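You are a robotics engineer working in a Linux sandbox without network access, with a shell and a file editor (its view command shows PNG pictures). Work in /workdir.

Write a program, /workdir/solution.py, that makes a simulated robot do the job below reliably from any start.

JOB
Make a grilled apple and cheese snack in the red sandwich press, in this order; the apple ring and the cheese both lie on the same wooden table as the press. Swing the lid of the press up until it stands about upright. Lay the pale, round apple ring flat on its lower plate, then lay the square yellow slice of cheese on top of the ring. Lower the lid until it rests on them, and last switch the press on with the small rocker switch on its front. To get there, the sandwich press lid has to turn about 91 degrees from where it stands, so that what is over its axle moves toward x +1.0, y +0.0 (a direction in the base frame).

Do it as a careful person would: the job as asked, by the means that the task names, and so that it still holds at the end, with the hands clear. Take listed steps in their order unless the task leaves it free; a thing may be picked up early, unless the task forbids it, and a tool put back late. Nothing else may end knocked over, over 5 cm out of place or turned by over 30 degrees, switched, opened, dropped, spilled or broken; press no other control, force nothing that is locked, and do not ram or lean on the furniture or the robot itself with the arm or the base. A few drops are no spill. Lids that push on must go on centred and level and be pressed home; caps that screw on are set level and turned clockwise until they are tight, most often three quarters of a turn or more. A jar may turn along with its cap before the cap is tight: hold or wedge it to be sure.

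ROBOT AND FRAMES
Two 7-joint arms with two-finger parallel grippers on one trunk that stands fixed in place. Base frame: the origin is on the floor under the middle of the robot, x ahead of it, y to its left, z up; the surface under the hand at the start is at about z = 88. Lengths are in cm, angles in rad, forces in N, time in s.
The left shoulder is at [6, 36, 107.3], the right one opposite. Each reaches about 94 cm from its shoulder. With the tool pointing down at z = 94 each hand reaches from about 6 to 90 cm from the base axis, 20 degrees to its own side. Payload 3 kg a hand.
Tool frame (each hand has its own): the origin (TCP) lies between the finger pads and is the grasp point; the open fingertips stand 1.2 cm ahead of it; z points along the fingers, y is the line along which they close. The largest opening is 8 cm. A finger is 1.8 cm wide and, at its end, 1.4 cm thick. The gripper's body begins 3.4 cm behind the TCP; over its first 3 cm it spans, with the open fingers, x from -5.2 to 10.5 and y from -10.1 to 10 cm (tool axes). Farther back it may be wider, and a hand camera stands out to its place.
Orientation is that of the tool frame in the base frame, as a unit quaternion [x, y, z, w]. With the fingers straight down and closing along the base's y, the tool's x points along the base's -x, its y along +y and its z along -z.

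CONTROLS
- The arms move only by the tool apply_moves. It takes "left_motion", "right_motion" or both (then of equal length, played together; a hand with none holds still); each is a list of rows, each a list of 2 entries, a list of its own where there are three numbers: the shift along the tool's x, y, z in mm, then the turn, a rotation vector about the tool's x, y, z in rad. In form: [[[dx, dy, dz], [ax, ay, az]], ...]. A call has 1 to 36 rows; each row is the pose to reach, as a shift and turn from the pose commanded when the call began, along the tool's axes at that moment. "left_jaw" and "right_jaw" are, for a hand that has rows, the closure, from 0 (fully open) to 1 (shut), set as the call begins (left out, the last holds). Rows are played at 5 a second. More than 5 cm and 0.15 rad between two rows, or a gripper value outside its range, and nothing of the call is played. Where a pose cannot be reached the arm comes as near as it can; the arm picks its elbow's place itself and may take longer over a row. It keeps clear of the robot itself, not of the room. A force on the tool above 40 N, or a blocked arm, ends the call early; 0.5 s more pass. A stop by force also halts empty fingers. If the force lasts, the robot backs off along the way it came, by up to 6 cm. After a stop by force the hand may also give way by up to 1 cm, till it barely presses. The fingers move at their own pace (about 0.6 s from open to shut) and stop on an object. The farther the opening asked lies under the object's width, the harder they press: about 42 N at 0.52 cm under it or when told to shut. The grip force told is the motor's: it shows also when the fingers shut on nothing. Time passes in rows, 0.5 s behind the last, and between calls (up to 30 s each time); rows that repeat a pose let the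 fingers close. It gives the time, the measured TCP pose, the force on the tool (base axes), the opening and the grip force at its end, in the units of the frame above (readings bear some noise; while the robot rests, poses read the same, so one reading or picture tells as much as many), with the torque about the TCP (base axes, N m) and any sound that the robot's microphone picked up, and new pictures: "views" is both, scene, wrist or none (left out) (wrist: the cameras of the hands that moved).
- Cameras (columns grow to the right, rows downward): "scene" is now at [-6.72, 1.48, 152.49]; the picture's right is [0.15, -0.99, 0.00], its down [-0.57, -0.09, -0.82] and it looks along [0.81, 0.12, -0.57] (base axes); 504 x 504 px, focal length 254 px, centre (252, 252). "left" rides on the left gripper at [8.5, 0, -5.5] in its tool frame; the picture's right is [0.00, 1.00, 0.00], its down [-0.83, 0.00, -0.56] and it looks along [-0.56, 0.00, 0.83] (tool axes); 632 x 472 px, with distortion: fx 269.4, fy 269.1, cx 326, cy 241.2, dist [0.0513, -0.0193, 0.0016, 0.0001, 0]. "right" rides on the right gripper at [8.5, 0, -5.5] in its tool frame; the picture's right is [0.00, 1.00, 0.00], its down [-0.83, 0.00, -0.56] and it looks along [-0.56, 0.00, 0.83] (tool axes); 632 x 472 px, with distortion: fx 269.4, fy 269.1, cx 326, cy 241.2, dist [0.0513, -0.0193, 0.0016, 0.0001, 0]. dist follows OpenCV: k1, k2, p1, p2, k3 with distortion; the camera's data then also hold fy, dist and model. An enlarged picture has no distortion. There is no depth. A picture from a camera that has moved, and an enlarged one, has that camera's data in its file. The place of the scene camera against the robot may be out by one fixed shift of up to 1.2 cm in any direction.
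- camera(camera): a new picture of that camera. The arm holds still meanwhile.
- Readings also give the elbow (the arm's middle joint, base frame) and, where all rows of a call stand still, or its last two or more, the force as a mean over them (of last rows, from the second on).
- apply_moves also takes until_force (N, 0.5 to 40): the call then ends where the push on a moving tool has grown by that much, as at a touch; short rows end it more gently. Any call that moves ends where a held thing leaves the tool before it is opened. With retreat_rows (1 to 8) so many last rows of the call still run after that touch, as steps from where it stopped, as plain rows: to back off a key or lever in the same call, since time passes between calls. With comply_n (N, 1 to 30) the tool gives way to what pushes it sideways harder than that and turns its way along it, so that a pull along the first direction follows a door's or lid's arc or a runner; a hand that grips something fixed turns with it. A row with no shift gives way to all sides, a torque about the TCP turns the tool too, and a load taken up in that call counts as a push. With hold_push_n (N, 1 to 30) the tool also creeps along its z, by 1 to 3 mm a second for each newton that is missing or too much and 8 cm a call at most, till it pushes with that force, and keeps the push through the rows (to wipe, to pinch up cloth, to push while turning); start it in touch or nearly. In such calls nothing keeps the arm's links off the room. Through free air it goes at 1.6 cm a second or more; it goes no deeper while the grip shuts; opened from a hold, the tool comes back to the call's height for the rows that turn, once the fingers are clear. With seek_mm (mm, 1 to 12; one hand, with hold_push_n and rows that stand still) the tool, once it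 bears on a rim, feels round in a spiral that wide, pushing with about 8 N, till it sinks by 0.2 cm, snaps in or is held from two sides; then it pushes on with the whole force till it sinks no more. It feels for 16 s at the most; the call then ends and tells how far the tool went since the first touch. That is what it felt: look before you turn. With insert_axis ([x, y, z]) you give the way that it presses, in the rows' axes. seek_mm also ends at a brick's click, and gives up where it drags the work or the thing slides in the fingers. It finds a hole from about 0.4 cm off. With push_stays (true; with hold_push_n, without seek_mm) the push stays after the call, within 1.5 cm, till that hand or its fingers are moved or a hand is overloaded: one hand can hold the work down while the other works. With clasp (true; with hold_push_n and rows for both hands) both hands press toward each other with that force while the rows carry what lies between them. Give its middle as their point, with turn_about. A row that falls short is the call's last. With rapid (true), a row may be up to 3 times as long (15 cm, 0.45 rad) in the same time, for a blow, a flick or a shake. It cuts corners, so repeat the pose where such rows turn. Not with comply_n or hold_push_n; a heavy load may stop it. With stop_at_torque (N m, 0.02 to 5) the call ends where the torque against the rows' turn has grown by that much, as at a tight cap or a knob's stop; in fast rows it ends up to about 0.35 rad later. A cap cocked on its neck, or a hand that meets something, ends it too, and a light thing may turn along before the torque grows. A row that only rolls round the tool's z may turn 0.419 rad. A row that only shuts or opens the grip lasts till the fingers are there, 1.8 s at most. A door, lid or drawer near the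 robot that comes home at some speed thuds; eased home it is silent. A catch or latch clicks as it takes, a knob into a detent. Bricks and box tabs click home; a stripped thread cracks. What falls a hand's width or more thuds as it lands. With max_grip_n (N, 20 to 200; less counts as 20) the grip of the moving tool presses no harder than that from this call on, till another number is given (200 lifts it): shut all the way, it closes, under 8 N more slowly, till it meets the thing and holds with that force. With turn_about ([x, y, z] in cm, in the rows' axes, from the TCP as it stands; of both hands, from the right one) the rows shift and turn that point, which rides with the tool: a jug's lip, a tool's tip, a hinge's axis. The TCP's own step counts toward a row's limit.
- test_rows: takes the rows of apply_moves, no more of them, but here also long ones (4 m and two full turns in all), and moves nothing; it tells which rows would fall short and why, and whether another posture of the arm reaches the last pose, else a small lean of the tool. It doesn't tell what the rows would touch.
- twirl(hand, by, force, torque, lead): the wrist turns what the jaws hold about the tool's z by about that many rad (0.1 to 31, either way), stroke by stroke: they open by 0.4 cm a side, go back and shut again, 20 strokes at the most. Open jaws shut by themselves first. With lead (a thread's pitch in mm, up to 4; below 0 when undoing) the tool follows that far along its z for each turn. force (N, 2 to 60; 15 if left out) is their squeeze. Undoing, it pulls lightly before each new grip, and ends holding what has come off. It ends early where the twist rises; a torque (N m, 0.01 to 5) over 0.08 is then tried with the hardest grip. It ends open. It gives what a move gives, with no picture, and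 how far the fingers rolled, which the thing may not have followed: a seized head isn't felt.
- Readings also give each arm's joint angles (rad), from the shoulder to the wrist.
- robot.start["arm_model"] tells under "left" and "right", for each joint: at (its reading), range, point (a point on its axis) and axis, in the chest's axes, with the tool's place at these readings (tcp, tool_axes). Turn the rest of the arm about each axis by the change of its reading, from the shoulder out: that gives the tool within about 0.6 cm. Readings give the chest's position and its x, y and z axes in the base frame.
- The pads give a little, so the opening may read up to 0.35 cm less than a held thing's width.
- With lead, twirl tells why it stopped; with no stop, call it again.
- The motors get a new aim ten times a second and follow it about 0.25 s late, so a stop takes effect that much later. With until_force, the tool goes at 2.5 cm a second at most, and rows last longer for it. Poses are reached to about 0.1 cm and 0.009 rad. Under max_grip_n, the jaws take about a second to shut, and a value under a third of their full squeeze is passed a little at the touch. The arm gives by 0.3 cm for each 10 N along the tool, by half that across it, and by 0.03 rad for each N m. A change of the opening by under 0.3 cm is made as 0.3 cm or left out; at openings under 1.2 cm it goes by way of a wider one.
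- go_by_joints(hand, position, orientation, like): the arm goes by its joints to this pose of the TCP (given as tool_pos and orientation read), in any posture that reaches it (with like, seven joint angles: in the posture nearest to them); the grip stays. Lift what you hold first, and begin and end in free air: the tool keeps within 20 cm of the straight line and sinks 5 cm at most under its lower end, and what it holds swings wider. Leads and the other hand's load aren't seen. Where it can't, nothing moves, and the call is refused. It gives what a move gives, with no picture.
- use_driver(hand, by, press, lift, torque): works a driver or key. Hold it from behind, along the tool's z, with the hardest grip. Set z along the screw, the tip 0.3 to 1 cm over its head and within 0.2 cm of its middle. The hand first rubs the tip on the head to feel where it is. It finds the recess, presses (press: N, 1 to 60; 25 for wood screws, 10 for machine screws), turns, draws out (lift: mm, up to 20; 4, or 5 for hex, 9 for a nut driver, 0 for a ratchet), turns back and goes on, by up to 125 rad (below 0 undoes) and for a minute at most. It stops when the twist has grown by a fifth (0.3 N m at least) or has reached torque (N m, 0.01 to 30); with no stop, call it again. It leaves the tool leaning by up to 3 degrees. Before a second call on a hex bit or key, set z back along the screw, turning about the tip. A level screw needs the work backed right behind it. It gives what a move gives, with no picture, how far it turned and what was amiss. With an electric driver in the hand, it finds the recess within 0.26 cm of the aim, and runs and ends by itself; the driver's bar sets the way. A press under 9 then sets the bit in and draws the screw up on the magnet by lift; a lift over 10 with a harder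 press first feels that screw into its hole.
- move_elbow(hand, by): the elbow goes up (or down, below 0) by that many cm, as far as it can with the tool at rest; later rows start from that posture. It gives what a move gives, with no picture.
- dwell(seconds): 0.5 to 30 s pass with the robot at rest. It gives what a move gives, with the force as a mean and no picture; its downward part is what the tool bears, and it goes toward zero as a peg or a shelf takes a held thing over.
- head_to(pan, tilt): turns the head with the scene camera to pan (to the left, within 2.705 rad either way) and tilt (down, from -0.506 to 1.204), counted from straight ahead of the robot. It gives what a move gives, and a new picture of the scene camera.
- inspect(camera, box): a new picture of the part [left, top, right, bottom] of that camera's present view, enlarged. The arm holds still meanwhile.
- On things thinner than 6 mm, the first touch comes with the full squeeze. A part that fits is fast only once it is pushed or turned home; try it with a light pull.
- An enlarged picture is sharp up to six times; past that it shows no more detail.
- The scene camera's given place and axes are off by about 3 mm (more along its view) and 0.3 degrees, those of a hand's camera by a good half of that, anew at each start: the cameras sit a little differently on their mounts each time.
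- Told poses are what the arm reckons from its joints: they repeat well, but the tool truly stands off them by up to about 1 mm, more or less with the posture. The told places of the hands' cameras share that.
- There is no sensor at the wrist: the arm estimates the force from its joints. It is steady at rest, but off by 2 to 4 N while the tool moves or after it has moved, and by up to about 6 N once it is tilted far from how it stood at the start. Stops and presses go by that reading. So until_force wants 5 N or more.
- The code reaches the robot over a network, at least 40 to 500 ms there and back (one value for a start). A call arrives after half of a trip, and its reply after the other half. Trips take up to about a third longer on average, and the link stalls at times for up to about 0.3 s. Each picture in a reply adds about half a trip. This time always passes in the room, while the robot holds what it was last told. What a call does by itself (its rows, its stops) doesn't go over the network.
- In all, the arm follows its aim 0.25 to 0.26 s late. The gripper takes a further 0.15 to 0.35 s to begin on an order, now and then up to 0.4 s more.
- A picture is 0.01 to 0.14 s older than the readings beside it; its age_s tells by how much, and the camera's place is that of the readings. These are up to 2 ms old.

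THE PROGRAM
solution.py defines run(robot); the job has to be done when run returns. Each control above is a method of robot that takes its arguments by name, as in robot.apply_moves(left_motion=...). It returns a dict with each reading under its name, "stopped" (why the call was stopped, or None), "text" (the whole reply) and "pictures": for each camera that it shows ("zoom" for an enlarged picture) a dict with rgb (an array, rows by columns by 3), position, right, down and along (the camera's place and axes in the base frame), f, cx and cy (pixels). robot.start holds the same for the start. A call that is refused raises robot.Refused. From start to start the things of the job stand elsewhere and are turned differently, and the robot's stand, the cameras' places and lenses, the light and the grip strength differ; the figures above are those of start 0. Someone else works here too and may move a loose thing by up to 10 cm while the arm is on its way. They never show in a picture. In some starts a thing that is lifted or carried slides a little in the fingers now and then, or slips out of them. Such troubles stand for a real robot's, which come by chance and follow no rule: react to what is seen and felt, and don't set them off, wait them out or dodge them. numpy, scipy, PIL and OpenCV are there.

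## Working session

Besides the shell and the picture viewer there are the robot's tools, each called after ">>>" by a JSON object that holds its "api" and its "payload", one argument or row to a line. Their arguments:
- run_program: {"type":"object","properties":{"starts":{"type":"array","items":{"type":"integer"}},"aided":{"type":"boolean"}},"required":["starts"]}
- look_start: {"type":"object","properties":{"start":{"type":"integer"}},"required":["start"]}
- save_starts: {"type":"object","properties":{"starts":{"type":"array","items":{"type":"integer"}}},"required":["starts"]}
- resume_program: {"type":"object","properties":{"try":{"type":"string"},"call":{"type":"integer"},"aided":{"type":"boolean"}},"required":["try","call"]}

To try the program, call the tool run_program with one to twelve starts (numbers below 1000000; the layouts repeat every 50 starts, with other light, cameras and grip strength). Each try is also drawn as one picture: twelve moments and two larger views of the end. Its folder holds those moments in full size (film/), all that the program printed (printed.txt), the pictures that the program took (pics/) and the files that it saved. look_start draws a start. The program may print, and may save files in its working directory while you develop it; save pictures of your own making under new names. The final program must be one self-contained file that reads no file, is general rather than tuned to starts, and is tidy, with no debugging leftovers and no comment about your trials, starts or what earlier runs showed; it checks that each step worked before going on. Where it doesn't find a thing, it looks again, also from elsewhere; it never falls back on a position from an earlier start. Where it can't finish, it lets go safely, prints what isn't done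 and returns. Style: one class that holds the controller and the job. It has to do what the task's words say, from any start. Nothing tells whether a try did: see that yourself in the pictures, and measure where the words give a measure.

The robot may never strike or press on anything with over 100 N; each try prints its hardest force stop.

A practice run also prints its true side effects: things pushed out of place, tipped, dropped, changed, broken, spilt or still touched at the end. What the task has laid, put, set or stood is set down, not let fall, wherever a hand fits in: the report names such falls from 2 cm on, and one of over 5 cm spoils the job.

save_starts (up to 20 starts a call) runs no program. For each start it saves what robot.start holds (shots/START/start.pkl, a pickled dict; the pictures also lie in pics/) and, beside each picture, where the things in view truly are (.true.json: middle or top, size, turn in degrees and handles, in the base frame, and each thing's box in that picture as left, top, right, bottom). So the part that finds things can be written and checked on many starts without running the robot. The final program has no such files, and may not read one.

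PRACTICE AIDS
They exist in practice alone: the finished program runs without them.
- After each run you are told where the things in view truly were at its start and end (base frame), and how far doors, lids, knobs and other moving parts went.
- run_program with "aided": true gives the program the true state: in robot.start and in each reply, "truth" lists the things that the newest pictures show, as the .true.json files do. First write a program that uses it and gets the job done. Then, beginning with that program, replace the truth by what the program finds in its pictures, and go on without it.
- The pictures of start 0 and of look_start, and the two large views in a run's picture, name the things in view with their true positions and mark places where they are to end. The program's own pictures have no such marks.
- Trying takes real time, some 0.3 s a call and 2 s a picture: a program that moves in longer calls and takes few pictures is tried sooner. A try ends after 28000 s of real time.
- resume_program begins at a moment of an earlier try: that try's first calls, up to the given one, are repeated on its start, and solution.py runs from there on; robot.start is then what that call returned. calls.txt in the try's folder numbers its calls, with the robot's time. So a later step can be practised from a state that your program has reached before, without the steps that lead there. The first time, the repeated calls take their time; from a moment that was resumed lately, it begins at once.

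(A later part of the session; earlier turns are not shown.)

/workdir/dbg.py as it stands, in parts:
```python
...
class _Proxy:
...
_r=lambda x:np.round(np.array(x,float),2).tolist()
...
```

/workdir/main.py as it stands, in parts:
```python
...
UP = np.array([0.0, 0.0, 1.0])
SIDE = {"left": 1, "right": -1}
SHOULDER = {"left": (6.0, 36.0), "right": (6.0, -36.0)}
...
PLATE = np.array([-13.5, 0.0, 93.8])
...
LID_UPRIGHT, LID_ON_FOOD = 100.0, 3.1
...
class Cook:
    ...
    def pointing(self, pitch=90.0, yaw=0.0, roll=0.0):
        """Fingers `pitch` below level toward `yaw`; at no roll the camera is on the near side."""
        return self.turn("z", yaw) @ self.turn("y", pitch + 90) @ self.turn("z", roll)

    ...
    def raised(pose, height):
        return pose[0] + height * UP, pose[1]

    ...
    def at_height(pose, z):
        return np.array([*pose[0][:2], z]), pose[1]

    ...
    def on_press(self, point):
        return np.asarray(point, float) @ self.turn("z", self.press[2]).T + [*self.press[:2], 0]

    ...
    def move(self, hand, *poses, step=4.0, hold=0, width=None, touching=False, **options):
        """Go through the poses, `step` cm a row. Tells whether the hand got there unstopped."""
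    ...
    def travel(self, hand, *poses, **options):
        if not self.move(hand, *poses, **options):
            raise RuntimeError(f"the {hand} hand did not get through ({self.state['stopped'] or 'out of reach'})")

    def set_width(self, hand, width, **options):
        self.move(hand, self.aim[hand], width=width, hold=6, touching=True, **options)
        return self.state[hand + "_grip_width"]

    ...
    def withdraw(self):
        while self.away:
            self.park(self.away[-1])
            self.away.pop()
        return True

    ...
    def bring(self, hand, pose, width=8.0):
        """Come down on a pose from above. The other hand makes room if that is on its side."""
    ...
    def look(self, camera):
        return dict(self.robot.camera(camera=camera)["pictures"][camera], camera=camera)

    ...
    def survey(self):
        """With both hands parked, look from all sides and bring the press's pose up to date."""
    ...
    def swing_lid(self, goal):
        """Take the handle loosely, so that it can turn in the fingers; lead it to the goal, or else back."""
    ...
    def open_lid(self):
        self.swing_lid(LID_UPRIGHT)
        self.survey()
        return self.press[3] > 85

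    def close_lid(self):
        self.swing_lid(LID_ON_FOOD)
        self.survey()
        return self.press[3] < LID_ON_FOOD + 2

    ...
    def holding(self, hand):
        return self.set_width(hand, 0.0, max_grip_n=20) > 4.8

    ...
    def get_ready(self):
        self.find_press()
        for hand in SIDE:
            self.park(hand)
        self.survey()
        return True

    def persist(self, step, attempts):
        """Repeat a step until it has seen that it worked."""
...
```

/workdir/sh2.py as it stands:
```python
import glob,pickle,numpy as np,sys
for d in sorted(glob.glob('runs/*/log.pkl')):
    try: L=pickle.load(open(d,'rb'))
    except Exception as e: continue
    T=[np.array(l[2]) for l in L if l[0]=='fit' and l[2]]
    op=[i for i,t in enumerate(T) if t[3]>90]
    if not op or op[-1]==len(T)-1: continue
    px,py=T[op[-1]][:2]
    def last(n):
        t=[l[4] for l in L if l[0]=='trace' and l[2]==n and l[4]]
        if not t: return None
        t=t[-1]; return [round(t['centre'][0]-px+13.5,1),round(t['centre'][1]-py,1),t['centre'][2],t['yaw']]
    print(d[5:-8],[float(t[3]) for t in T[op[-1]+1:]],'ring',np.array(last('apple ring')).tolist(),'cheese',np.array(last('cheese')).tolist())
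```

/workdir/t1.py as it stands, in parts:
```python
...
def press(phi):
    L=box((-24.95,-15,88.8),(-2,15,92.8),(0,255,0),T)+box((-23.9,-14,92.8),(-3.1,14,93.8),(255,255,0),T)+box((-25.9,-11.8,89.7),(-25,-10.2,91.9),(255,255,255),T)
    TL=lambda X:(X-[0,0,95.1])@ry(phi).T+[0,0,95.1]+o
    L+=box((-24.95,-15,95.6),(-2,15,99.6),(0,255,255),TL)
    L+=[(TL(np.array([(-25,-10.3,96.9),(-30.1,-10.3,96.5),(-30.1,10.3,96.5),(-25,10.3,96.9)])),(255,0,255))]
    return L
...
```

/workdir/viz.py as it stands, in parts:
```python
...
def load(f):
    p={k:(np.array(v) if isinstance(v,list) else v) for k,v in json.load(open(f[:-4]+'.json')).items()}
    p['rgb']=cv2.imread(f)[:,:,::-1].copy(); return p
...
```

```bash
cd /workdir; sed -i "s/t=\[l\[4\] for l in L if l\[0\]=='trace' and l\[2\]==n and l\[4\]\]/t=[x for l in L if l[0]=='trace' and l[2]==n for x in l if isinstance(x,dict)]/" sh2.py; python sh2.py
```

```text
009_start0 [3.0, 3.0, 3.0] ring None cheese None
010_start1 [3.1, 3.1, 3.1] ring None cheese None
010_start11 [3.0, 3.0, 3.0] ring None cheese None
010_start20 [3.0, 3.0, 3.0] ring None cheese None
010_start21 [3.0, 2.8, 2.5, 2.4, 2.3] ring None cheese None
010_start4 [3.1, 3.1, 3.1] ring None cheese None
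010_start9 [3.1, 3.1, 3.1, 3.1, 3.1] ring None cheese None
011_start52 [3.0, 3.0, 3.0] ring [-0.2, 0.3, 94.1, -160.0] cheese [0.0, 0.4, 94.9, -89.0]
011_start53 [3.1, 3.1, 3.1] ring [0.0, 0.2, 94.1, 104.0] cheese [0.3, 0.3, 94.9, -90.0]
011_start55 [3.1, 3.1, 3.1] ring [0.1, 0.1, 94.1, 24.0] cheese [0.3, 0.1, 94.9, 90.0]
011_start56 [3.1, 3.1, 2.8] ring [-0.1, 0.0, 94.1, 138.0] cheese [-0.2, -0.1, 94.9, 90.0]
011_start57 [3.2, 3.2, 3.1] ring [0.1, 0.0, 94.1, 40.0] cheese [0.2, 0.0, 94.9, 180.0]
011_start58 [3.3, 3.3, 3.3] ring [0.4, 0.0, 94.1, 179.0] cheese [0.5, 0.1, 94.9, -179.0]
011_start60 [3.1, 3.1, 3.1] ring [0.0, 0.1, 94.1, -115.0] cheese [0.3, 0.2, 94.9, 180.0]
011_start62 [3.0, 3.0, 3.0] ring [-0.3, 0.1, 94.1, 74.0] cheese [-0.2, -0.2, 94.9, -90.0]
011_start63 [3.0, 3.0, 3.0] ring [-0.4, -0.1, 94.1, -112.0] cheese [-0.3, -0.2, 94.9, -180.0]
011_start64 [3.3, 3.3, 3.3] ring [0.3, 0.1, 94.1, -4.0] cheese [0.4, 0.3, 94.9, 180.0]
013_start65 [3.1, 3.1, 3.1] ring [-0.3, 0.2, 94.1, -178.0] cheese [-0.3, 0.2, 94.9, -180.0]
013_start66 [3.0, 3.0, 3.0] ring [0.0, -0.1, 94.1, 119.0] cheese [-0.4, -0.1, 94.9, 0.0]
013_start67 [3.0, 3.0, 3.0] ring [-0.3, 0.2, 94.1, 64.0] cheese [-0.2, 0.2, 94.9, -180.0]
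013_start68 [3.1, 3.1, 3.1] ring [0.1, -0.1, 94.1, -64.0] cheese [0.2, -0.2, 94.9, 91.0]
013_start69 [3.0, 3.0, 3.0] ring [-0.2, 0.0, 94.1, -26.0] cheese [-0.1, 0.0, 94.9, 0.0]
013_start72 [3.0, 3.0, 3.0] ring [-0.3, -0.1, 94.1, -93.0] cheese [-0.4, -0.2, 94.9, 89.0]
013_start73 [2.9] ring [-0.5, -0.2, 94.1, -119.0] cheese [-0.5, -0.2, 94.9, -1.0]
013_start74 [3.0, 3.0, 3.0] ring [-0.3, 0.2, 94.1, 79.0] cheese [-0.4, 0.3, 94.9, 179.0]
013_start75 [3.2, 3.2, 3.2] ring [0.2, 0.1, 94.1, -25.0] cheese [0.4, 0.3, 94.9, 180.0]
013_start76 [3.1, 3.1, 3.1] ring [0.0, 0.1, 94.1, 18.0] cheese [0.2, -0.1, 94.9, 1.0]
013_start77 [3.1, 3.1, 3.1] ring [0.1, 0.0, 94.1, 74.0] cheese [-0.1, 0.3, 94.9, -179.0]
013_start78 [3.0, 3.0, 3.0] ring [-0.4, 0.1, 94.1, 169.0] cheese [-0.4, 0.1, 94.9, 1.0]
020_start152 [3.1, 3.1, 3.1] ring [-0.1, -0.1, 94.1, -163.0] cheese [0.1, 0.1, 94.9, -89.0]
020_start153 [3.0, 3.0, 3.1] ring [-0.2, 0.2, 94.1, 104.0] cheese [-0.1, 0.4, 94.9, 0.0]
020_start157 [3.2, 3.2, 3.1] ring [0.0, 0.3, 94.1, -50.0] cheese [0.0, 0.4, 94.9, 180.0]
020_start165 [3.1, 3.1, 3.1] ring [0.0, -0.2, 94.1, -158.0] cheese [0.1, -0.2, 94.9, -180.0]
020_start169 [3.2, 3.2, 3.2] ring [0.3, 0.1, 94.1, -37.0] cheese [0.4, 0.1, 94.9, -1.0]
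020_start173 [3.1, 3.1, 3.1] ring [0.0, 0.0, 94.1, -139.0] cheese [0.1, 0.2, 94.9, 8.0]
020_start174 [3.4, 3.4, 3.4] ring [0.7, -0.3, 94.1, -164.0] cheese [0.8, -0.4, 94.9, -180.0]
020_start178 [3.1, 3.1, 3.1] ring [0.0, 0.3, 94.1, 176.0] cheese [-0.2, 0.5, 94.9, 0.0]
020_start200 [3.3, 3.3, 3.3] ring [0.4, 0.1, 94.1, 161.0] cheese [0.6, 0.1, 94.9, 0.0]
020_start201 [3.2, 3.2, 3.2] ring [-0.0, 0.1, 94.1, 89.0] cheese [0.2, 0.0, 94.9, 0.0]
020_start204 [3.1, 3.1, 3.1] ring [-0.2, 0.1, 94.1, 160.0] cheese [-0.1, 0.1, 94.9, 1.0]
020_start206 [3.0, 3.0, 3.0] ring [-0.2, -0.1, 94.1, -154.0] cheese [-0.2, -0.2, 94.9, 91.0]
021_start202 [3.1, 3.1, 3.1] ring [-0.1, -8.6, 94.1, -157.0] cheese [-0.1, -8.6, 94.9, 180.0]
021_start208 [3.1, 3.1, 3.1] ring [-0.3, -0.6, 94.1, -166.0] cheese [-0.2, -0.9, 94.9, -90.0]
021_start209 [3.2, 3.2, 3.2] ring [0.0, -0.1, 95.0, -142.0] cheese [0.3, -0.1, 94.3, 92.0]
022_start209 [2.7, 2.3, 1.9] ring [0.0, 8.9, 94.1, -138.0] cheese [-0.3, 8.5, 94.9, 180.0]
022_start211 [3.3, 3.3, 3.3] ring [0.4, -8.8, 94.1, 129.0] cheese [0.5, -8.8, 94.9, -88.0]
```

```bash
cd /workdir; cat > ex10.py <<'E'

def state(p):
    return ' '.join(f"{k[:8]} {p.T[k]['centre']} {p.T[k]['yaw']}" for k in ('apple ring','raclette cheese') if k in p.T)+f" lid {p.T['sandwich press lid']['now']} z {p.T['sandwich press lid']['centre']}"
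def run(robot):
    p=_Proxy(robot); c=Cook(p); c.look('scene'); l=p.T['sandwich press lid']
    c.press=np.array([*l['pivot'][:2],0,l['now']])
    c.survey(); print(state(p)); print(p.T['sandwich press lid']); print(p.T.get('raclette cheese')); print(p.T.get('apple ring'))
    c.close_lid()
    for i in range(4):
        t=p.dwell(seconds=15)['time']; c.look('scene'); print(t,state(p))
    c.open_lid(); print(state(p))
    open('log.txt','w').write('\n'.join(_out)+'\n')
E
cat main.py dbg.py ex10.py > solution.py
```

```text
(no output)
```

>>> {"api": "resume_program", "payload": {
  "try": "022_start209",
  "call": 89,
  "aided": true
}}

```text
start 209: the program ran to its end; ended at 353 s after 41 calls; force stops 0; side effects: none; picture: runs/023_start209/film.png
truly, at the start (base frame, cm): sandwich press lid middle [65.3, -5.0, 97.3], turned to -0.0 degrees (shut 0.0, open 100.0); apple ring middle [47.1, -25.5, 88.3], turned -167.0 degrees; raclette cheese middle [48.5, -6.8, 88.4], turned 61.0 degrees; sandwich press switch middle [53.9, -16.0, 90.8], turned to -7.0 degrees (shut -7.0, open 7.0)
truly, at the end (base frame, cm): sandwich press lid middle [83.9, -5.0, 108.6], turned to 100.0 degrees (shut 0.0, open 100.0); apple ring middle [52.7, 4.7, 90.8], turned -123.0 degrees; second sandwich press plate top [65.9, -5.0, 93.8], turned -90.0 degrees; raclette cheese middle [46.2, 3.0, 88.4], turned -177.0 degrees; sandwich press switch middle [53.9, -16.0, 90.8], turned to -7.0 degrees (shut -7.0, open 7.0); white egg middle [32.0, -28.0, 94.2], turned -91.0 degrees; white egg middle [39.0, -28.0, 94.2], turned -91.0 degrees; chilled dough ball middle [35.1, 36.9, 89.6], turned -91.0 degrees; nut mill crank middle [61.6, -47.0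, 102.5], turned to 0.0 degrees (shut 0.0, open 360.0); chilled dough ball middle [40.6, 36.9, 89.6], turned -91.0 degrees; chilled dough ball middle [35.1, 42.7, 89.6], turned -91.0 degrees; egg cup middle [32.0, -28.0, 90.2], turned -90.0 degrees; chilled dough ball middle [40.6, 42.7, 89.6], turned -91.0 degrees; baking bowl middle [40.0, -47.0, 91.0], turned 144.0 degrees; egg cup middle [39.0, -28.0, 90.2], turned -90.0 degrees; chilled dough ball middle [35.1, 48.5, 89.6], turned -91.0 degrees
truly, parts that move: sandwich press lid turns from 0 (shut) to 100 (open) degrees: -0 at the start, -0 to 100 on the way, 100 at the end; sandwich press switch turns from -7 (shut) to 7 (open) degrees: -7 at the start, -7 to -7 on the way, -7 at the end; wafer iron dial turns from 0 (shut) to 60 (open) degrees: 0 at the start, 0 to 0 on the way, 0 at the end; nut mill crank turns from 0 (shut) to 360 (open) degrees: 0 at the start, 0 to 0 on the way, 0 at the end; top tin drawer slides from 0 (shut) to 410 (open) mm: 0 at the start, 0 to 0 on the way, 0 at the end; middle tin drawer slides from 0 (shut) to 410 (open) mm: 0 at the start, 0 to 0 on the way, 0 at the end; wafer iron lid turns from 0 (shut) to 100 (open) degrees: -0 at the start, -0 to -0 on the way, -0 at the end
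apple ri [65.8, 3.9, 94.1] -138.0 raclette [65.5, 3.5, 94.9] 180.0 lid 100.0 z [83.9, -5.0, 108.6]
{'name': 'sandwich press lid', 'centre': [83.9, -5.0, 108.6], 'handles': [[86.0, -5.0, 124.5]], 'moves': 'turns', 'axis': [0.0, 1.0, 0.0], 'pivot': [79.3, -5.0, 95.1], 'now': 100.0, 'shut_open': [0.0, 100.0]}
{'name': 'raclette cheese', 'centre': [65.5, 3.5, 94.9], 'size': [6.6, 6.6, 0.9], 'yaw': 180.0, 'tilt': 0, 'foot_top_z': [94.4, 95.3]}
{'name': 'apple ring', 'centre': [65.8, 3.9, 94.1], 'size': [6.6, 6.6, 0.6], 'yaw': -138.0, 'tilt': 0, 'foot_top_z': [93.8, 94.4]}
266.0 apple ri [64.7, 4.0, 94.1] -138.0 raclette [64.3, 3.6, 95.0] 180.0 lid 2.3 z [65.4, -5.0, 97.9]
282.5 apple ri [64.7, 4.0, 94.1] -138.0 raclette [64.3, 3.6, 95.0] 180.0 lid 2.1 z [65.4, -5.0, 97.8]
299.0 apple ri [64.7, 4.0, 94.1] -138.0 raclette [64.3, 3.6, 95.0] 180.0 lid 1.9 z [65.4, -5.0, 97.8]
315.5 apple ri [64.7, 4.0, 94.1] -138.0 raclette [57.2, 4.2, 94.9] 180.0 lid 1.7 z [65.4, -5.0, 97.7]
apple ri [52.7, 4.7, 90.8] -123.0 raclette [46.2, 3.0, 88.4] -177.0 lid 100.0 z [83.9, -5.0, 108.6]
```

```bash
cd /workdir; cat > ex11.py <<'E'

# ---- harness: which stacks creep under the lid
import json
KEY={'apple ring':'apple ring','cheese':'raclette cheese'}
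def get(p,name):
    t=p.T[KEY[name]]; return np.array([*t['centre'][:2],t['foot_top_z'][0]]),t['yaw']
def shift(c,p,name,goal,yaw,rng):
    foot,y=get(p,name); hand=min(SIDE,key=lambda h:max(np.linalg.norm(q[:2]-SHOULDER[h]) for q in (foot,goal)))
    a=(y+45)%90-45 if name=='cheese' else rng.uniform(-25,25)
    g=(foot+1.35*UP,c.pointing(yaw=a)); f=(goal+1.4*UP,c.pointing(yaw=yaw))
    if c.away!=[hand]: c.withdraw(); c.bring(hand,c.raised(g,9))
    c.travel(hand,c.raised(g,9),c.raised(g,2),step=3); c.move(hand,g,step=.5,hold=2,until_force=10); c.holding(hand)
    c.move(hand,c.at_height(g,98.5),c.at_height(f,98.5),step=2,hold=1); c.move(hand,f,step=.5,hold=2,until_force=6)
    c.set_width(hand,8.0); c.travel(hand,c.raised(f,9),step=3); c.look(hand)
def run(robot):
    p=_Proxy(robot); c=Cook(p); c.get_ready(); c.open_lid(); l=p.T['sandwich press lid']
    rng=np.random.default_rng(int(1000*robot.start['left_tool_pos'][0])+SEED)
    c.persist(c.lay_ring,5); c.persist(c.lay_cheese,5)
    Cook.fit_press=lambda *a,**k: True
    rows=[]
    try:
      for k in range(N):
        l=p.T['sandwich press lid']; c.press=np.array([*l['pivot'][:2],np.degrees(np.arctan2(-l['axis'][0],l['axis'][1])),100.]); mid=c.on_press(PLATE)
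        ring,_=get(p,'apple ring')
        if k%3==2 or np.linalg.norm(ring-mid)>1.5:
            shift(c,p,'cheese',c.on_press(PLATE+[0,10*(1 if c.press[1]<1 else -1),0]),0,rng)
            shift(c,p,'apple ring',mid+[*rng.uniform(-.4,.4,2),0],0,rng); ring,_=get(p,'apple ring')
        d,yaw=CONFIG(rng,k)
        shift(c,p,'cheese',ring+[*d,.6],yaw,rng); c.withdraw()
        r0,ry=get(p,'apple ring'); c0,cy=get(p,'cheese')
        c.swing_lid(LID_ON_FOOD); t0=c.state['time']; p.dwell(seconds=6); c.look('scene'); lid=p.T['sandwich press lid']['now']
        c.press[3]=lid; hand=c.away[-1]; c.bring=lambda h,pose,width=8: c.travel(h,pose,width=width)
        c.swing_lid(LID_UPRIGHT); del c.bring; c.withdraw(); c.look('left'); c.look('scene')
        r1,_=get(p,'apple ring'); c1,_=get(p,'cheese')
        rows.append(dict(k=k,ring=_r((r0-mid)[:2]),ry=ry,d=_r((c0-r0)[:2]),cy=cy,lid=lid,dr=_r((r1-r0)[:2]),dc=_r((c1-c0)[:2]),z=_r([r1[2],c1[2]])))
        json.dump(rows,open('rows.json','w'))
    finally: open('log.txt','w').write('\n'.join(_out)+'\n')
E
cat main.py dbg.py ex11.py > solution.py; cat >> solution.py <<'E'
SEED=1; N=14
def CONFIG(rng,k): return (rng.uniform(-1.4,1.0),rng.uniform(-.4,.4)), (0 if rng.random()<.7 else 35)
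E
cat > rows.py <<'E'
import json,sys,glob,numpy as np
for d in sys.argv[1:]:
    try: R=json.load(open(d+'/rows.json'))
    except Exception: print(d,'none'); continue
    print(d)
    for r in R: print('  ',r['k'],'ring',r['ring'],int(r['ry']),'d',r['d'],'cy',int((r['cy']+45)%90-45),'lid',r['lid'],'dr',r['dr'],'dc',r['dc'],'***' if np.hypot(*r['dr'])>.25 or np.hypot(*r['dc'])>.25 else '')
E
```

```text
(no output)
```

>>> {"api": "run_program", "payload": {
  "starts": [209,21,56,57],
  "aided": true
}}

```text
start 209: the program ran to its end; ended at 1766 s after 644 calls; force stops 0; side effects: none; picture: runs/024_start209/film.png
truly, at the start (base frame, cm): sandwich press lid middle [65.3, -5.0, 97.3], turned to -0.0 degrees (shut 0.0, open 100.0); apple ring middle [47.1, -25.5, 88.3], turned -167.0 degrees; raclette cheese middle [48.5, -6.8, 88.4], turned 61.0 degrees; sandwich press switch middle [53.9, -16.0, 90.8], turned to -7.0 degrees (shut -7.0, open 7.0)
truly, at the end (base frame, cm): sandwich press lid middle [83.9, -5.0, 108.6], turned to 100.0 degrees (shut 0.0, open 100.0); apple ring middle [66.2, -4.8, 94.1], turned -158.0 degrees; second sandwich press plate top [65.9, -5.1, 93.8], turned -90.0 degrees; raclette cheese middle [66.1, -5.2, 94.9], turned 89.0 degrees; sandwich press switch middle [53.9, -16.1, 90.8], turned to -7.0 degrees (shut -7.0, open 7.0); white egg middle [32.0, -28.0, 94.2], turned -91.0 degrees; white egg middle [39.0, -28.0, 94.2], turned -91.0 degrees; chilled dough ball middle [35.1, 36.9, 89.6], turned -91.0 degrees; nut mill crank middle [61.6, -47.0, 102.5], turned to 0.0 degrees (shut 0.0, open 360.0); chilled dough ball middle [40.6, 36.9, 89.6], turned -91.0 degrees; chilled dough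 ball middle [35.1, 42.7, 89.6], turned -91.0 degrees; egg cup middle [32.0, -28.0, 90.2], turned -90.0 degrees; chilled dough ball middle [40.6, 42.7, 89.6], turned -91.0 degrees; baking bowl middle [40.0, -47.0, 91.0], turned 144.0 degrees; egg cup middle [39.0, -28.0, 90.2], turned -90.0 degrees; chilled dough ball middle [35.1, 48.5, 89.6], turned -91.0 degrees
truly, parts that move: sandwich press lid turns from 0 (shut) to 100 (open) degrees: -0 at the start, -0 to 100 on the way, 100 at the end; sandwich press switch turns from -7 (shut) to 7 (open) degrees: -7 at the start, -7 to -7 on the way, -7 at the end; wafer iron dial turns from 0 (shut) to 60 (open) degrees: 0 at the start, 0 to 0 on the way, 0 at the end; nut mill crank turns from 0 (shut) to 360 (open) degrees: 0 at the start, 0 to 0 on the way, 0 at the end; top tin drawer slides from 0 (shut) to 410 (open) mm: 0 at the start, 0 to 0 on the way, 0 at the end; middle tin drawer slides from 0 (shut) to 410 (open) mm: 0 at the start, 0 to 0 on the way, 0 at the end; wafer iron lid turns from 0 (shut) to 100 (open) degrees: -0 at the start, -0 to -0 on the way, -0 at the end

start 21: the program crashed; ended at 671 s after 263 calls; force stops 1, the hardest at 53 N; side effects: toastie lid is still touched; picture: runs/024_start21/film.png
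truly, at the start (base frame, cm): sandwich press lid middle [70.3, 0.0, 97.3], turned to -0.0 degrees (shut 0.0, open 100.0); apple ring middle [48.5, -8.2, 88.3], turned -121.0 degrees; raclette cheese middle [35.1, -2.6, 88.4], turned 77.0 degrees; sandwich press switch middle [58.9, -11.0, 90.8], turned to -7.0 degrees (shut -7.0, open 7.0)
truly, at the end (base frame, cm): sandwich press lid middle [69.2, 0.5, 97.8], turned to 2.2 degrees (shut 0.0, open 100.0); sandwich press middle [71.4, 0.6, 91.4], turned -88.0 degrees; sandwich press cord middle [91.6, -15.2, 89.6]; sandwich press plug middle [98.8, -20.0, 97.5], turned -90.0 degrees; white egg middle [44.0, -23.0, 94.2], turned -91.0 degrees; wafer plate middle [42.0, 18.0, 89.2], turned -90.0 degrees; egg cup middle [44.0, -23.0, 90.2], turned -90.0 degrees; wafer iron plug middle [98.8, 28.0, 97.5], turned -90.0 degrees; chilled dough ball middle [40.1, 41.9, 89.6], turned -91.0 degrees; white egg middle [37.0, -23.0, 94.2], turned -91.0 degrees; top tin drawer middle [53.7, -25.0, 73.1], slid to 0.0 (shut 0.0, open 41.0); wafer iron cord middle [92.3, 33.5, 89.4]; nut mill crank middle [66.6, -42.0, 102.5], turned to 0.0 degrees (shut 0.0, open 360.0); wafer iron dial middle [59.8, 39.5, 92.2], turned to 0.0 degrees (shut 0.0, open 60.0); egg cup middle [37.0, -23.0, 90.2], turned -90.0 degrees; chilled dough ball middle [45.6, 41.9, 89.6], turned -91.0 degrees
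truly, parts that move: sandwich press lid turns from 0 (shut) to 100 (open) degrees: -0 at the start, -0 to 100 on the way, 2.2 at the end; sandwich press switch turns from -7 (shut) to 7 (open) degrees: -7 at the start, -7 to -7 on the way, -7 at the end; nut mill crank turns from 0 (shut) to 360 (open) degrees: 0 at the start, 0 to 0 on the way, 0 at the end; wafer iron dial turns from 0 (shut) to 60 (open) degrees: 0 at the start, 0 to 0 on the way, 0 at the end; top tin drawer slides from 0 (shut) to 410 (open) mm: 0 at the start, 0 to 0 on the way, 0 at the end; wafer iron lid turns from 0 (shut) to 100 (open) degrees: -0 at the start, -0 to -0 on the way, -0 at the end; middle tin drawer slides from 0 (shut) to 410 (open) mm: 0 at the start, 0 to 0 on the way, 0 at the end
Traceback (most recent call last):
  File "solution.py", line 794, in run
    shift(c,p,'cheese',c.on_press(PLATE+[0,10*(1 if c.press[1]<1 else -1),0]),0,rng)
    ~~~~~^^^^^^^^^^^^^^^^^^^^^^^^^^^^^^^^^^^^^^^^^^^^^^^^^^^^^^^^^^^^^^^^^^^^^^^^^^^
  File "solution.py", line 780, in shift
    c.travel(hand,c.raised(g,9),c.raised(g,2),step=3); c.move(hand,g,step=.5,hold=2,until_force=10); c.holding(hand)
    ~~~~~~~~^^^^^^^^^^^^^^^^^^^^^^^^^^^^^^^^^^^^^^^^^
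  File "solution.py", line 135, in travel
    raise RuntimeError(f"the {hand} hand did not get through ({self.state['stopped'] or 'out of reach'})")
RuntimeError: the right hand did not get through (stopped in row 4 (right hand): the force on the tool passed its limit at 53 N (the readings are from after the stop); the commanded pose is now the measured one)

start 56: the program ran to its end; ended at 1600 s after 662 calls; force stops 0; side effects: none; picture: runs/024_start56/film.png
truly, at the start (base frame, cm): sandwich press lid middle [70.3, 5.0, 97.3], turned to -0.0 degrees (shut 0.0, open 100.0); apple ring middle [35.6, -9.3, 88.3], turned 167.0 degrees; raclette cheese middle [54.0, -4.2, 88.4], turned 108.0 degrees; sandwich press switch middle [58.9, -6.0, 90.8], turned to -7.0 degrees (shut -7.0, open 7.0)
truly, at the end (base frame, cm): sandwich press lid middle [89.0, 5.0, 108.6], turned to 100.0 degrees (shut 0.0, open 100.0); apple ring middle [70.8, 4.6, 94.1], turned -160.0 degrees; second sandwich press plate top [71.0, 5.0, 93.8], turned -90.0 degrees; raclette cheese middle [70.0, 4.2, 94.9], turned 125.0 degrees; sandwich press switch middle [58.9, -5.9, 90.8], turned to -7.0 degrees (shut -7.0, open 7.0); white egg middle [37.0, -18.0, 94.2], turned -91.0 degrees; baking bowl middle [45.0, -37.0, 91.0], turned 144.0 degrees; white egg middle [44.0, -18.0, 94.2], turned -91.0 degrees; chilled dough ball middle [40.1, 46.9, 89.6], turned -91.0 degrees; nut mill crank middle [66.6, -37.0, 102.5], turned to 0.0 degrees (shut 0.0, open 360.0); chilled dough ball middle [45.6, 46.9, 89.6], turned -91.0 degrees; wafer plate middle [42.0, 23.0, 89.2], turned -90.0 degrees; egg cup middle [37.0, -18.0, 90.2], turned -90.0 degrees;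 chilled dough ball middle [40.1, 52.7, 89.6], turned -91.0 degrees
truly, parts that move: sandwich press lid turns from 0 (shut) to 100 (open) degrees: -0 at the start, -0 to 100 on the way, 100 at the end; sandwich press switch turns from -7 (shut) to 7 (open) degrees: -7 at the start, -7 to -7 on the way, -7 at the end; nut mill crank turns from 0 (shut) to 360 (open) degrees: 0 at the start, 0 to 0 on the way, 0 at the end; wafer iron dial turns from 0 (shut) to 60 (open) degrees: 0 at the start, 0 to 0 on the way, 0 at the end; top tin drawer slides from 0 (shut) to 410 (open) mm: 0 at the start, 0 to 0 on the way, 0 at the end; wafer iron lid turns from 0 (shut) to 100 (open) degrees: -0 at the start, -0 to -0 on the way, -0 at the end; middle tin drawer slides from 0 (shut) to 410 (open) mm: 0 at the start, 0 to 0 on the way, 0 at the end

start 57: the program ran to its end; ended at 1693 s after 651 calls; force stops 0; side effects: none; picture: runs/024_start57/film.png
truly, at the start (base frame, cm): sandwich press lid middle [65.3, -5.0, 97.3], turned to -0.0 degrees (shut 0.0, open 100.0); apple ring middle [29.2, -18.7, 88.3], turned 20.0 degrees; raclette cheese middle [44.9, -7.3, 88.4], turned -144.0 degrees; sandwich press switch middle [53.9, -16.0, 90.8], turned to -7.0 degrees (shut -7.0, open 7.0)
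truly, at the end (base frame, cm): sandwich press lid middle [84.0, -5.0, 108.6], turned to 100.0 degrees (shut 0.0, open 100.0); apple ring middle [65.6, -5.3, 94.1], turned 19.0 degrees; second sandwich press plate top [65.9, -5.0, 93.8], turned -90.0 degrees; raclette cheese middle [64.3, -5.6, 94.9], turned 90.0 degrees; sandwich press switch middle [53.9, -16.0, 90.8], turned to -7.0 degrees (shut -7.0, open 7.0); white egg middle [32.0, -28.0, 94.2], turned -91.0 degrees; white egg middle [39.0, -28.0, 94.2], turned -91.0 degrees; nut mill crank middle [61.6, -47.0, 102.5], turned to 0.0 degrees (shut 0.0, open 360.0); chilled dough ball middle [35.1, 36.9, 89.6], turned -91.0 degrees; chilled dough ball middle [40.6, 36.9, 89.6], turned -91.0 degrees; chilled dough ball middle [35.1, 42.7, 89.6], turned -91.0 degrees; egg cup middle [32.0, -28.0, 90.2], turned -90.0 degrees; baking bowl middle [40.0, -47.0, 91.0], turned 144.0 degrees; egg cup middle [39.0, -28.0, 90.2], turned -90.0 degrees; chilled dough ball middle [40.6, 42.7, 89.6], turned -91.0 degrees; chilled dough ball middle [35.1, 48.5, 89.6], turned -91.0 degrees
truly, parts that move: sandwich press lid turns from 0 (shut) to 100 (open) degrees: -0 at the start, -0 to 100 on the way, 100 at the end; sandwich press switch turns from -7 (shut) to 7 (open) degrees: -7 at the start, -7 to -7 on the way, -7 at the end; wafer iron dial turns from 0 (shut) to 60 (open) degrees: 0 at the start, 0 to 0 on the way, 0 at the end; nut mill crank turns from 0 (shut) to 360 (open) degrees: 0 at the start, 0 to 0 on the way, 0 at the end; top tin drawer slides from 0 (shut) to 410 (open) mm: 0 at the start, 0 to 0 on the way, 0 at the end; wafer iron lid turns from 0 (shut) to 100 (open) degrees: -0 at the start,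 -0 to -0 on the way, -0 at the end
```

```bash
cd /workdir; python rows.py runs/024_*; grep -n "STOP\|heard" runs/024_start21/log.txt | sed -E 's/q=\[[^]]*\]//' | cut -c1-200;  tail -32 runs/024_start21/log.txt | sed -E 's/q=\[[^]]*\]//' | cut -c1-150
```

```text
runs/024_start209
   0 ring [0.0, -0.2] -137 d [0.8, 0.1] cy 1 lid 3.2 dr [0.0, 0.0] dc [0.0, 0.0] 
   1 ring [-0.1, -0.2] -137 d [0.1, -0.1] cy 35 lid 3.1 dr [0.0, 0.0] dc [0.0, 0.0] 
   2 ring [0.4, -0.3] -152 d [-0.8, -0.2] cy 0 lid 3.0 dr [0.0, 0.0] dc [0.0, 0.0] 
   3 ring [0.4, -0.3] -152 d [-0.2, -0.4] cy 0 lid 3.2 dr [0.0, 0.0] dc [-0.1, 0.0] 
   4 ring [0.4, -0.4] -152 d [-0.6, -0.2] cy 0 lid 3.1 dr [0.0, 0.0] dc [0.0, 0.0] 
   5 ring [-0.6, -0.1] -152 d [-1.2, 0.2] cy 0 lid 2.7 dr [0.0, 0.0] dc [0.0, 0.0] 
   6 ring [-0.6, -0.1] -152 d [1.0, -0.1] cy 0 lid 3.0 dr [0.0, 0.0] dc [0.0, 0.0] 
   7 ring [-0.7, -0.1] -152 d [-0.7, -0.3] cy 35 lid 2.9 dr [0.0, 0.0] dc [0.0, 0.0] 
   8 ring [0.3, -0.1] -163 d [0.4, 0.0] cy 0 lid 3.2 dr [0.0, 0.0] dc [0.0, 0.0] 
   9 ring [0.3, -0.1] -163 d [-0.2, 0.3] cy -1 lid 3.2 dr [0.0, 0.0] dc [0.0, 0.0] 
   10 ring [0.3, 0.0] -163 d [-1.4, -0.1] cy 0 lid 2.9 dr [0.2, 0.0] dc [0.2, 0.0] 
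   11 ring [0.2, 0.2] -158 d [-0.1, 0.4] cy -1 lid 3.2 dr [0.1, 0.0] dc [0.2, 0.0] 
   12 ring [0.4, 0.2] -158 d [-0.3, 0.3] cy 1 lid 3.2 dr [-0.1, 0.0] dc [-0.1, 0.0] 
   13 ring [0.3, 0.2] -158 d [-0.1, -0.4] cy -1 lid 3.2 dr [0.0, 0.0] dc [0.0, 0.0] 
runs/024_start21
   0 ring [0.1, -0.1] -102 d [0.4, 0.3] cy 35 lid 3.2 dr [0.0, 0.0] dc [0.0, 0.0] 
   1 ring [0.1, -0.1] -102 d [0.1, -0.3] cy 0 lid 3.2 dr [0.0, 0.0] dc [0.0, 0.0] 
   2 ring [0.2, -0.3] -113 d [0.7, -0.1] cy 35 lid 3.2 dr [0.0, 0.0] dc [0.0, 0.0] 
   3 ring [0.2, -0.4] -113 d [-0.4, 0.0] cy 35 lid 3.2 dr [0.0, 0.0] dc [-0.1, 0.0] 
   4 ring [0.2, -0.3] -113 d [0.5, -0.4] cy 36 lid 3.2 dr [-1.2, 0.5] dc [-1.1, 0.6] ***
runs/024_start56
   0 ring [-0.2, -0.1] -144 d [-1.3, -0.2] cy 0 lid 2.8 dr [0.0, 0.0] dc [-0.1, 0.0] 
   1 ring [-0.2, -0.1] -144 d [-0.8, 0.1] cy 0 lid 2.9 dr [0.0, 0.0] dc [0.0, 0.0] 
   2 ring [0.4, -0.3] -137 d [0.2, 0.0] cy 0 lid 3.3 dr [0.0, 0.0] dc [0.0, 0.1] 
   3 ring [0.4, -0.3] -137 d [-0.5, -0.4] cy 0 lid 2.8 dr [-1.6, 0.2] dc [-1.6, 0.2] ***
   4 ring [-1.2, -0.1] -137 d [-0.2, -0.4] cy 0 lid 2.5 dr [-1.9, 0.1] dc [-1.9, 0.1] ***
   5 ring [0.1, -0.2] -131 d [-6.1, -9.7] cy 1 lid -0.0 dr [0.0, 0.0] dc [0.0, 0.0] 
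   6 ring [0.1, -0.2] -131 d [-1.3, 0.3] cy 0 lid 2.8 dr [-0.1, 0.0] dc [0.0, 0.0] 
   7 ring [0.0, -0.2] -131 d [0.4, -0.3] cy 0 lid 3.2 dr [0.0, 0.0] dc [0.0, 0.0] 
   8 ring [0.4, 0.3] -151 d [-0.3, 0.3] cy 35 lid 3.2 dr [0.0, 0.0] dc [0.0, 0.0] 
   9 ring [0.4, 0.3] -151 d [-0.8, 0.2] cy 0 lid 3.0 dr [0.0, 0.0] dc [-0.1, 0.0] 
   10 ring [0.4, 0.3] -151 d [-1.0, -0.1] cy 35 lid 3.2 dr [-0.1, 0.0] dc [0.0, 0.0] 
   11 ring [0.0, 0.0] -137 d [-0.2, 0.3] cy 0 lid 2.7 dr [-2.1, 0.2] dc [-2.1, 0.1] ***
   12 ring [-0.2, -0.4] -160 d [0.7, -0.3] cy 35 lid 3.0 dr [0.0, 0.0] dc [-0.1, 0.0] 
   13 ring [-0.1, -0.4] -160 d [-0.7, -0.3] cy 35 lid 3.0 dr [0.0, 0.0] dc [-0.1, -0.1] 
runs/024_start57
   0 ring [0.0, 0.1] 50 d [-1.2, 0.0] cy 0 lid 2.8 dr [0.0, 0.0] dc [0.0, 0.0] 
   1 ring [-0.1, 0.1] 50 d [0.2, -0.3] cy 35 lid 3.1 dr [0.0, 0.0] dc [0.0, 0.0] 
   2 ring [-0.4, -0.2] 63 d [0.9, -0.2] cy 34 lid 3.0 dr [0.0, 0.0] dc [-0.1, 0.0] 
   3 ring [-0.4, -0.3] 63 d [0.1, 0.3] cy 0 lid 3.0 dr [0.0, 0.0] dc [0.0, 0.0] 
   4 ring [-0.4, -0.3] 63 d [0.4, 0.1] cy 0 lid 3.0 dr [0.0, 0.0] dc [0.0, 0.0] 
   5 ring [-0.4, 0.2] 47 d [0.4, -0.3] cy 35 lid 3.1 dr [0.0, 0.0] dc [-0.1, 0.0] 
   6 ring [-0.4, 0.2] 47 d [0.4, -0.4] cy 35 lid 3.1 dr [0.0, 0.0] dc [-0.1, 0.0] 
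   7 ring [-0.4, 0.2] 47 d [-1.4, -0.1] cy 35 lid 3.0 dr [0.0, -0.1] dc [0.0, 0.0] 
   8 ring [-0.2, 0.2] 24 d [-1.3, -0.3] cy 35 lid 3.0 dr [-0.1, 0.0] dc [0.0, 0.0] 
   9 ring [-0.3, 0.2] 24 d [-0.6, -0.3] cy 0 lid 2.9 dr [0.0, 0.0] dc [0.0, 0.0] 
   10 ring [-0.3, 0.2] 24 d [0.9, 0.0] cy 35 lid 3.0 dr [0.0, 0.0] dc [-0.1, 0.0] 
   11 ring [-0.3, -0.3] 19 d [-0.8, -0.3] cy 35 lid 3.0 dr [0.0, 0.0] dc [0.0, 0.0] 
   12 ring [-0.3, -0.3] 19 d [-0.2, 0.1] cy 0 lid 3.0 dr [0.0, 0.0] dc [-0.1, 0.0] 
   13 ring [-0.3, -0.3] 19 d [-1.3, -0.3] cy 0 lid 2.7 dr [0.0, 0.0] dc [0.0, 0.0] 
223:#255 t=652 l n=8 [52.85, 5.38, 100.15] F[-3.1, -1.3, -0.3] w=4.14 g=1.7  STOP stopped in row 5 (left hand): the force on the tool changed by as much as was asked; the commanded pose now lies on th
229:#263 t=671 r n=4 [70.5, -0.13, 101.72] F[-1.7, -0.9, 5.2] w=7.98 g=0.3  STOP stopped in row 4 (right hand): the force on the tool passed its limit at 53 N (the readings are from after the stop); t
#223 t=572 l n=7 [91.22, 5.54, 124.3] F[0.0, -0.3, 3.3] w=4.37 g=0.0   
#224 t=574 l n=6 [81.74, 5.55, 129.74] F[0.6, -1.6, 2.4] w=4.37 g=0.0   
#225 t=579 l n=18 [34.11, 36.09, 129.92] F[0.1, -1.2, 0.7] w=7.98 g=0.0   
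#228 t=585 r n=18 [70.65, -0.45, 109.79] F[-0.3, -0.6, 0.7] w=7.98 g=0.0   
#229 t=588 r n=8 [70.6, -0.49, 104.77] F[1.7, 2.0, 0.2] w=7.98 g=0.0   
#230 t=589 r n=4 [70.64, -0.27, 97.8] F[0.4, -0.6, 0.3] w=7.98 g=0.0   
#231 t=592 r n=7 [70.58, -0.46, 95.7] F[1.1, 0.2, -0.3] w=7.98 g=0.1   
#232 t=595 r n=7 [70.56, -0.44, 95.7] F[1.4, -0.3, -0.2] w=6.46 g=17.7   
#233 t=596 r n=4 [71.56, -0.78, 98.49] F[0.0, -0.6, -1.1] w=6.46 g=17.8   
#234 t=598 r n=8 [71.57, -0.77, 95.81] F[1.4, 0.0, -0.3] w=6.46 g=17.9   
#235 t=601 r n=7 [71.57, -0.76, 95.81] F[1.3, -0.1, -0.2] w=7.98 g=0.1   
#236 t=602 r n=3 [71.53, -0.72, 104.8] F[0.2, 1.1, -1.6] w=7.98 g=0.2   
#238 t=607 r n=19 [34.02, -36.07, 129.88] F[0.9, 1.6, 0.0] w=7.98 g=0.1   
#239 t=612 l n=19 [81.55, 5.26, 129.84] F[-0.3, -0.9, 2.2] w=4.1 g=0.0   
#240 t=614 l n=3 [81.69, 5.56, 129.84] F[0.4, -1.4, 2.2] w=4.1 g=0.1   
#242 t=615 l n=2 [87.65, 5.44, 126.47] F[-1.1, 0.0, 2.3] w=4.1 g=0.0   
#243 t=618 l n=9 [91.32, 5.51, 124.22] F[-0.1, -0.9, 2.6] w=4.1 g=0.1   
#244 t=621 l n=7 [91.31, 5.56, 124.32] F[2.5, -1.2, 4.2] w=2.17 g=17.9   
#245 t=624 l n=7 [91.33, 5.52, 124.18] F[0.2, -0.8, 2.2] w=2.7 g=0.1   
#246 t=632 l n=36 [55.57, 5.53, 100.74] F[10.9, -3.1, -3.2] w=2.62 g=0.2   
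#247 t=636 l n=18 [54.69, 5.42, 96.56] F[-1.7, -1.1, 1.7] w=3.61 g=0.0   
#248 t=638 l n=7 [54.52, 5.42, 96.4] F[-4.3, -0.6, -0.6] w=4.37 g=0.2   
#249 t=640 l n=6 [48.29, 5.4, 105.52] F[0.2, -1.6, 0.5] w=4.41 g=0.1   
#252 t=649 l n=1 [48.33, 5.55, 107.13] F[-0.4, -0.5, -0.4] w=4.1 g=0.1   
#254 t=650 l n=2 [52.3, 5.49, 101.31] F[0.4, -0.6, 2.1] w=4.1 g=0.0   
#255 t=652 l n=8 [52.85, 5.38, 100.15] F[-3.1, -1.3, -0.3] w=4.14 g=1.7  STOP stopped in row 5 (left hand): the force on the tool changed by as much a
#256 t=655 l n=7 [52.87, 5.38, 100.13] F[0.4, -0.2, 1.7] w=4.41 g=0.1   
#257 t=657 l n=6 [46.67, 5.48, 109.26] F[1.4, -1.2, 0.0] w=4.41 g=0.0   
#258 t=661 l n=17 [34.12, 35.83, 130.03] F[-1.0, -0.5, 1.8] w=8.02 g=0.1   
#261 t=666 r n=18 [70.53, -0.2, 109.93] F[0.5, -0.3, -0.3] w=7.98 g=0.1   
#262 t=670 r n=8 [70.46, -0.11, 104.71] F[0.1, -0.8, 0.1] w=7.98 g=0.0   
#263 t=671 r n=4 [70.5, -0.13, 101.72] F[-1.7, -0.9, 5.2] w=7.98 g=0.3  STOP stopped in row 4 (right hand): the force on the tool passed its limit at 
```

```bash
cd /workdir; python - <<'E'
s=open('ex11.py').read()
s=s.replace("def shift(c,p,name,goal,yaw,rng):","def shift(c,p,name,goal,yaw,rng,target=0):")
s=s.replace("else rng.uniform(-25,25)","else (y-target+45)%90-45")
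s=s.replace("f=(goal+1.4*UP,c.pointing(yaw=yaw))","f=(goal+1.4*UP,c.pointing(yaw=-SIDE[hand]*yaw))")
s=s.replace("if k%3==2 or","if k%2==0 or")
s=s.replace("mid+[*rng.uniform(-.4,.4,2),0],0,rng);","mid+[*rng.uniform(-.4,.4,2),0],0,rng,TARGET(rng,k));")
s=s.replace("c.press[3]=lid; hand","l=p.T['sandwich press lid']; c.press=np.array([*l['pivot'][:2],np.degrees(np.arctan2(-l['axis'][0],l['axis'][1])),lid]); moved=c.on_press(PLATE)-mid; hand")
s=s.replace("r1,_=get(p,'apple ring'); c1,_=get(p,'cheese')","r1,_=get(p,'apple ring'); c1,_=get(p,'cheese'); r1=r1-moved; c1=c1-moved\n        if p.T['sandwich press lid']['now']<95: break")
s=s.replace("rows.append(dict(k=k,","rows.append(dict(k=k,moved=_r(moved[:2]),")
open('ex11.py','w').write(s)
E
cat main.py dbg.py ex11.py > solution.py; cat >> solution.py <<'E'
SEED=2; N=10
def CONFIG(rng,k): return rng.uniform(-.6,.6,2), 45+rng.uniform(-5,5)
def TARGET(rng,k): return [45+rng.uniform(-5,5),rng.uniform(-5,5),rng.uniform(0,90),45+rng.uniform(-5,5),rng.uniform(0,90)][k//2]
E
nproc
```

```text
2
```

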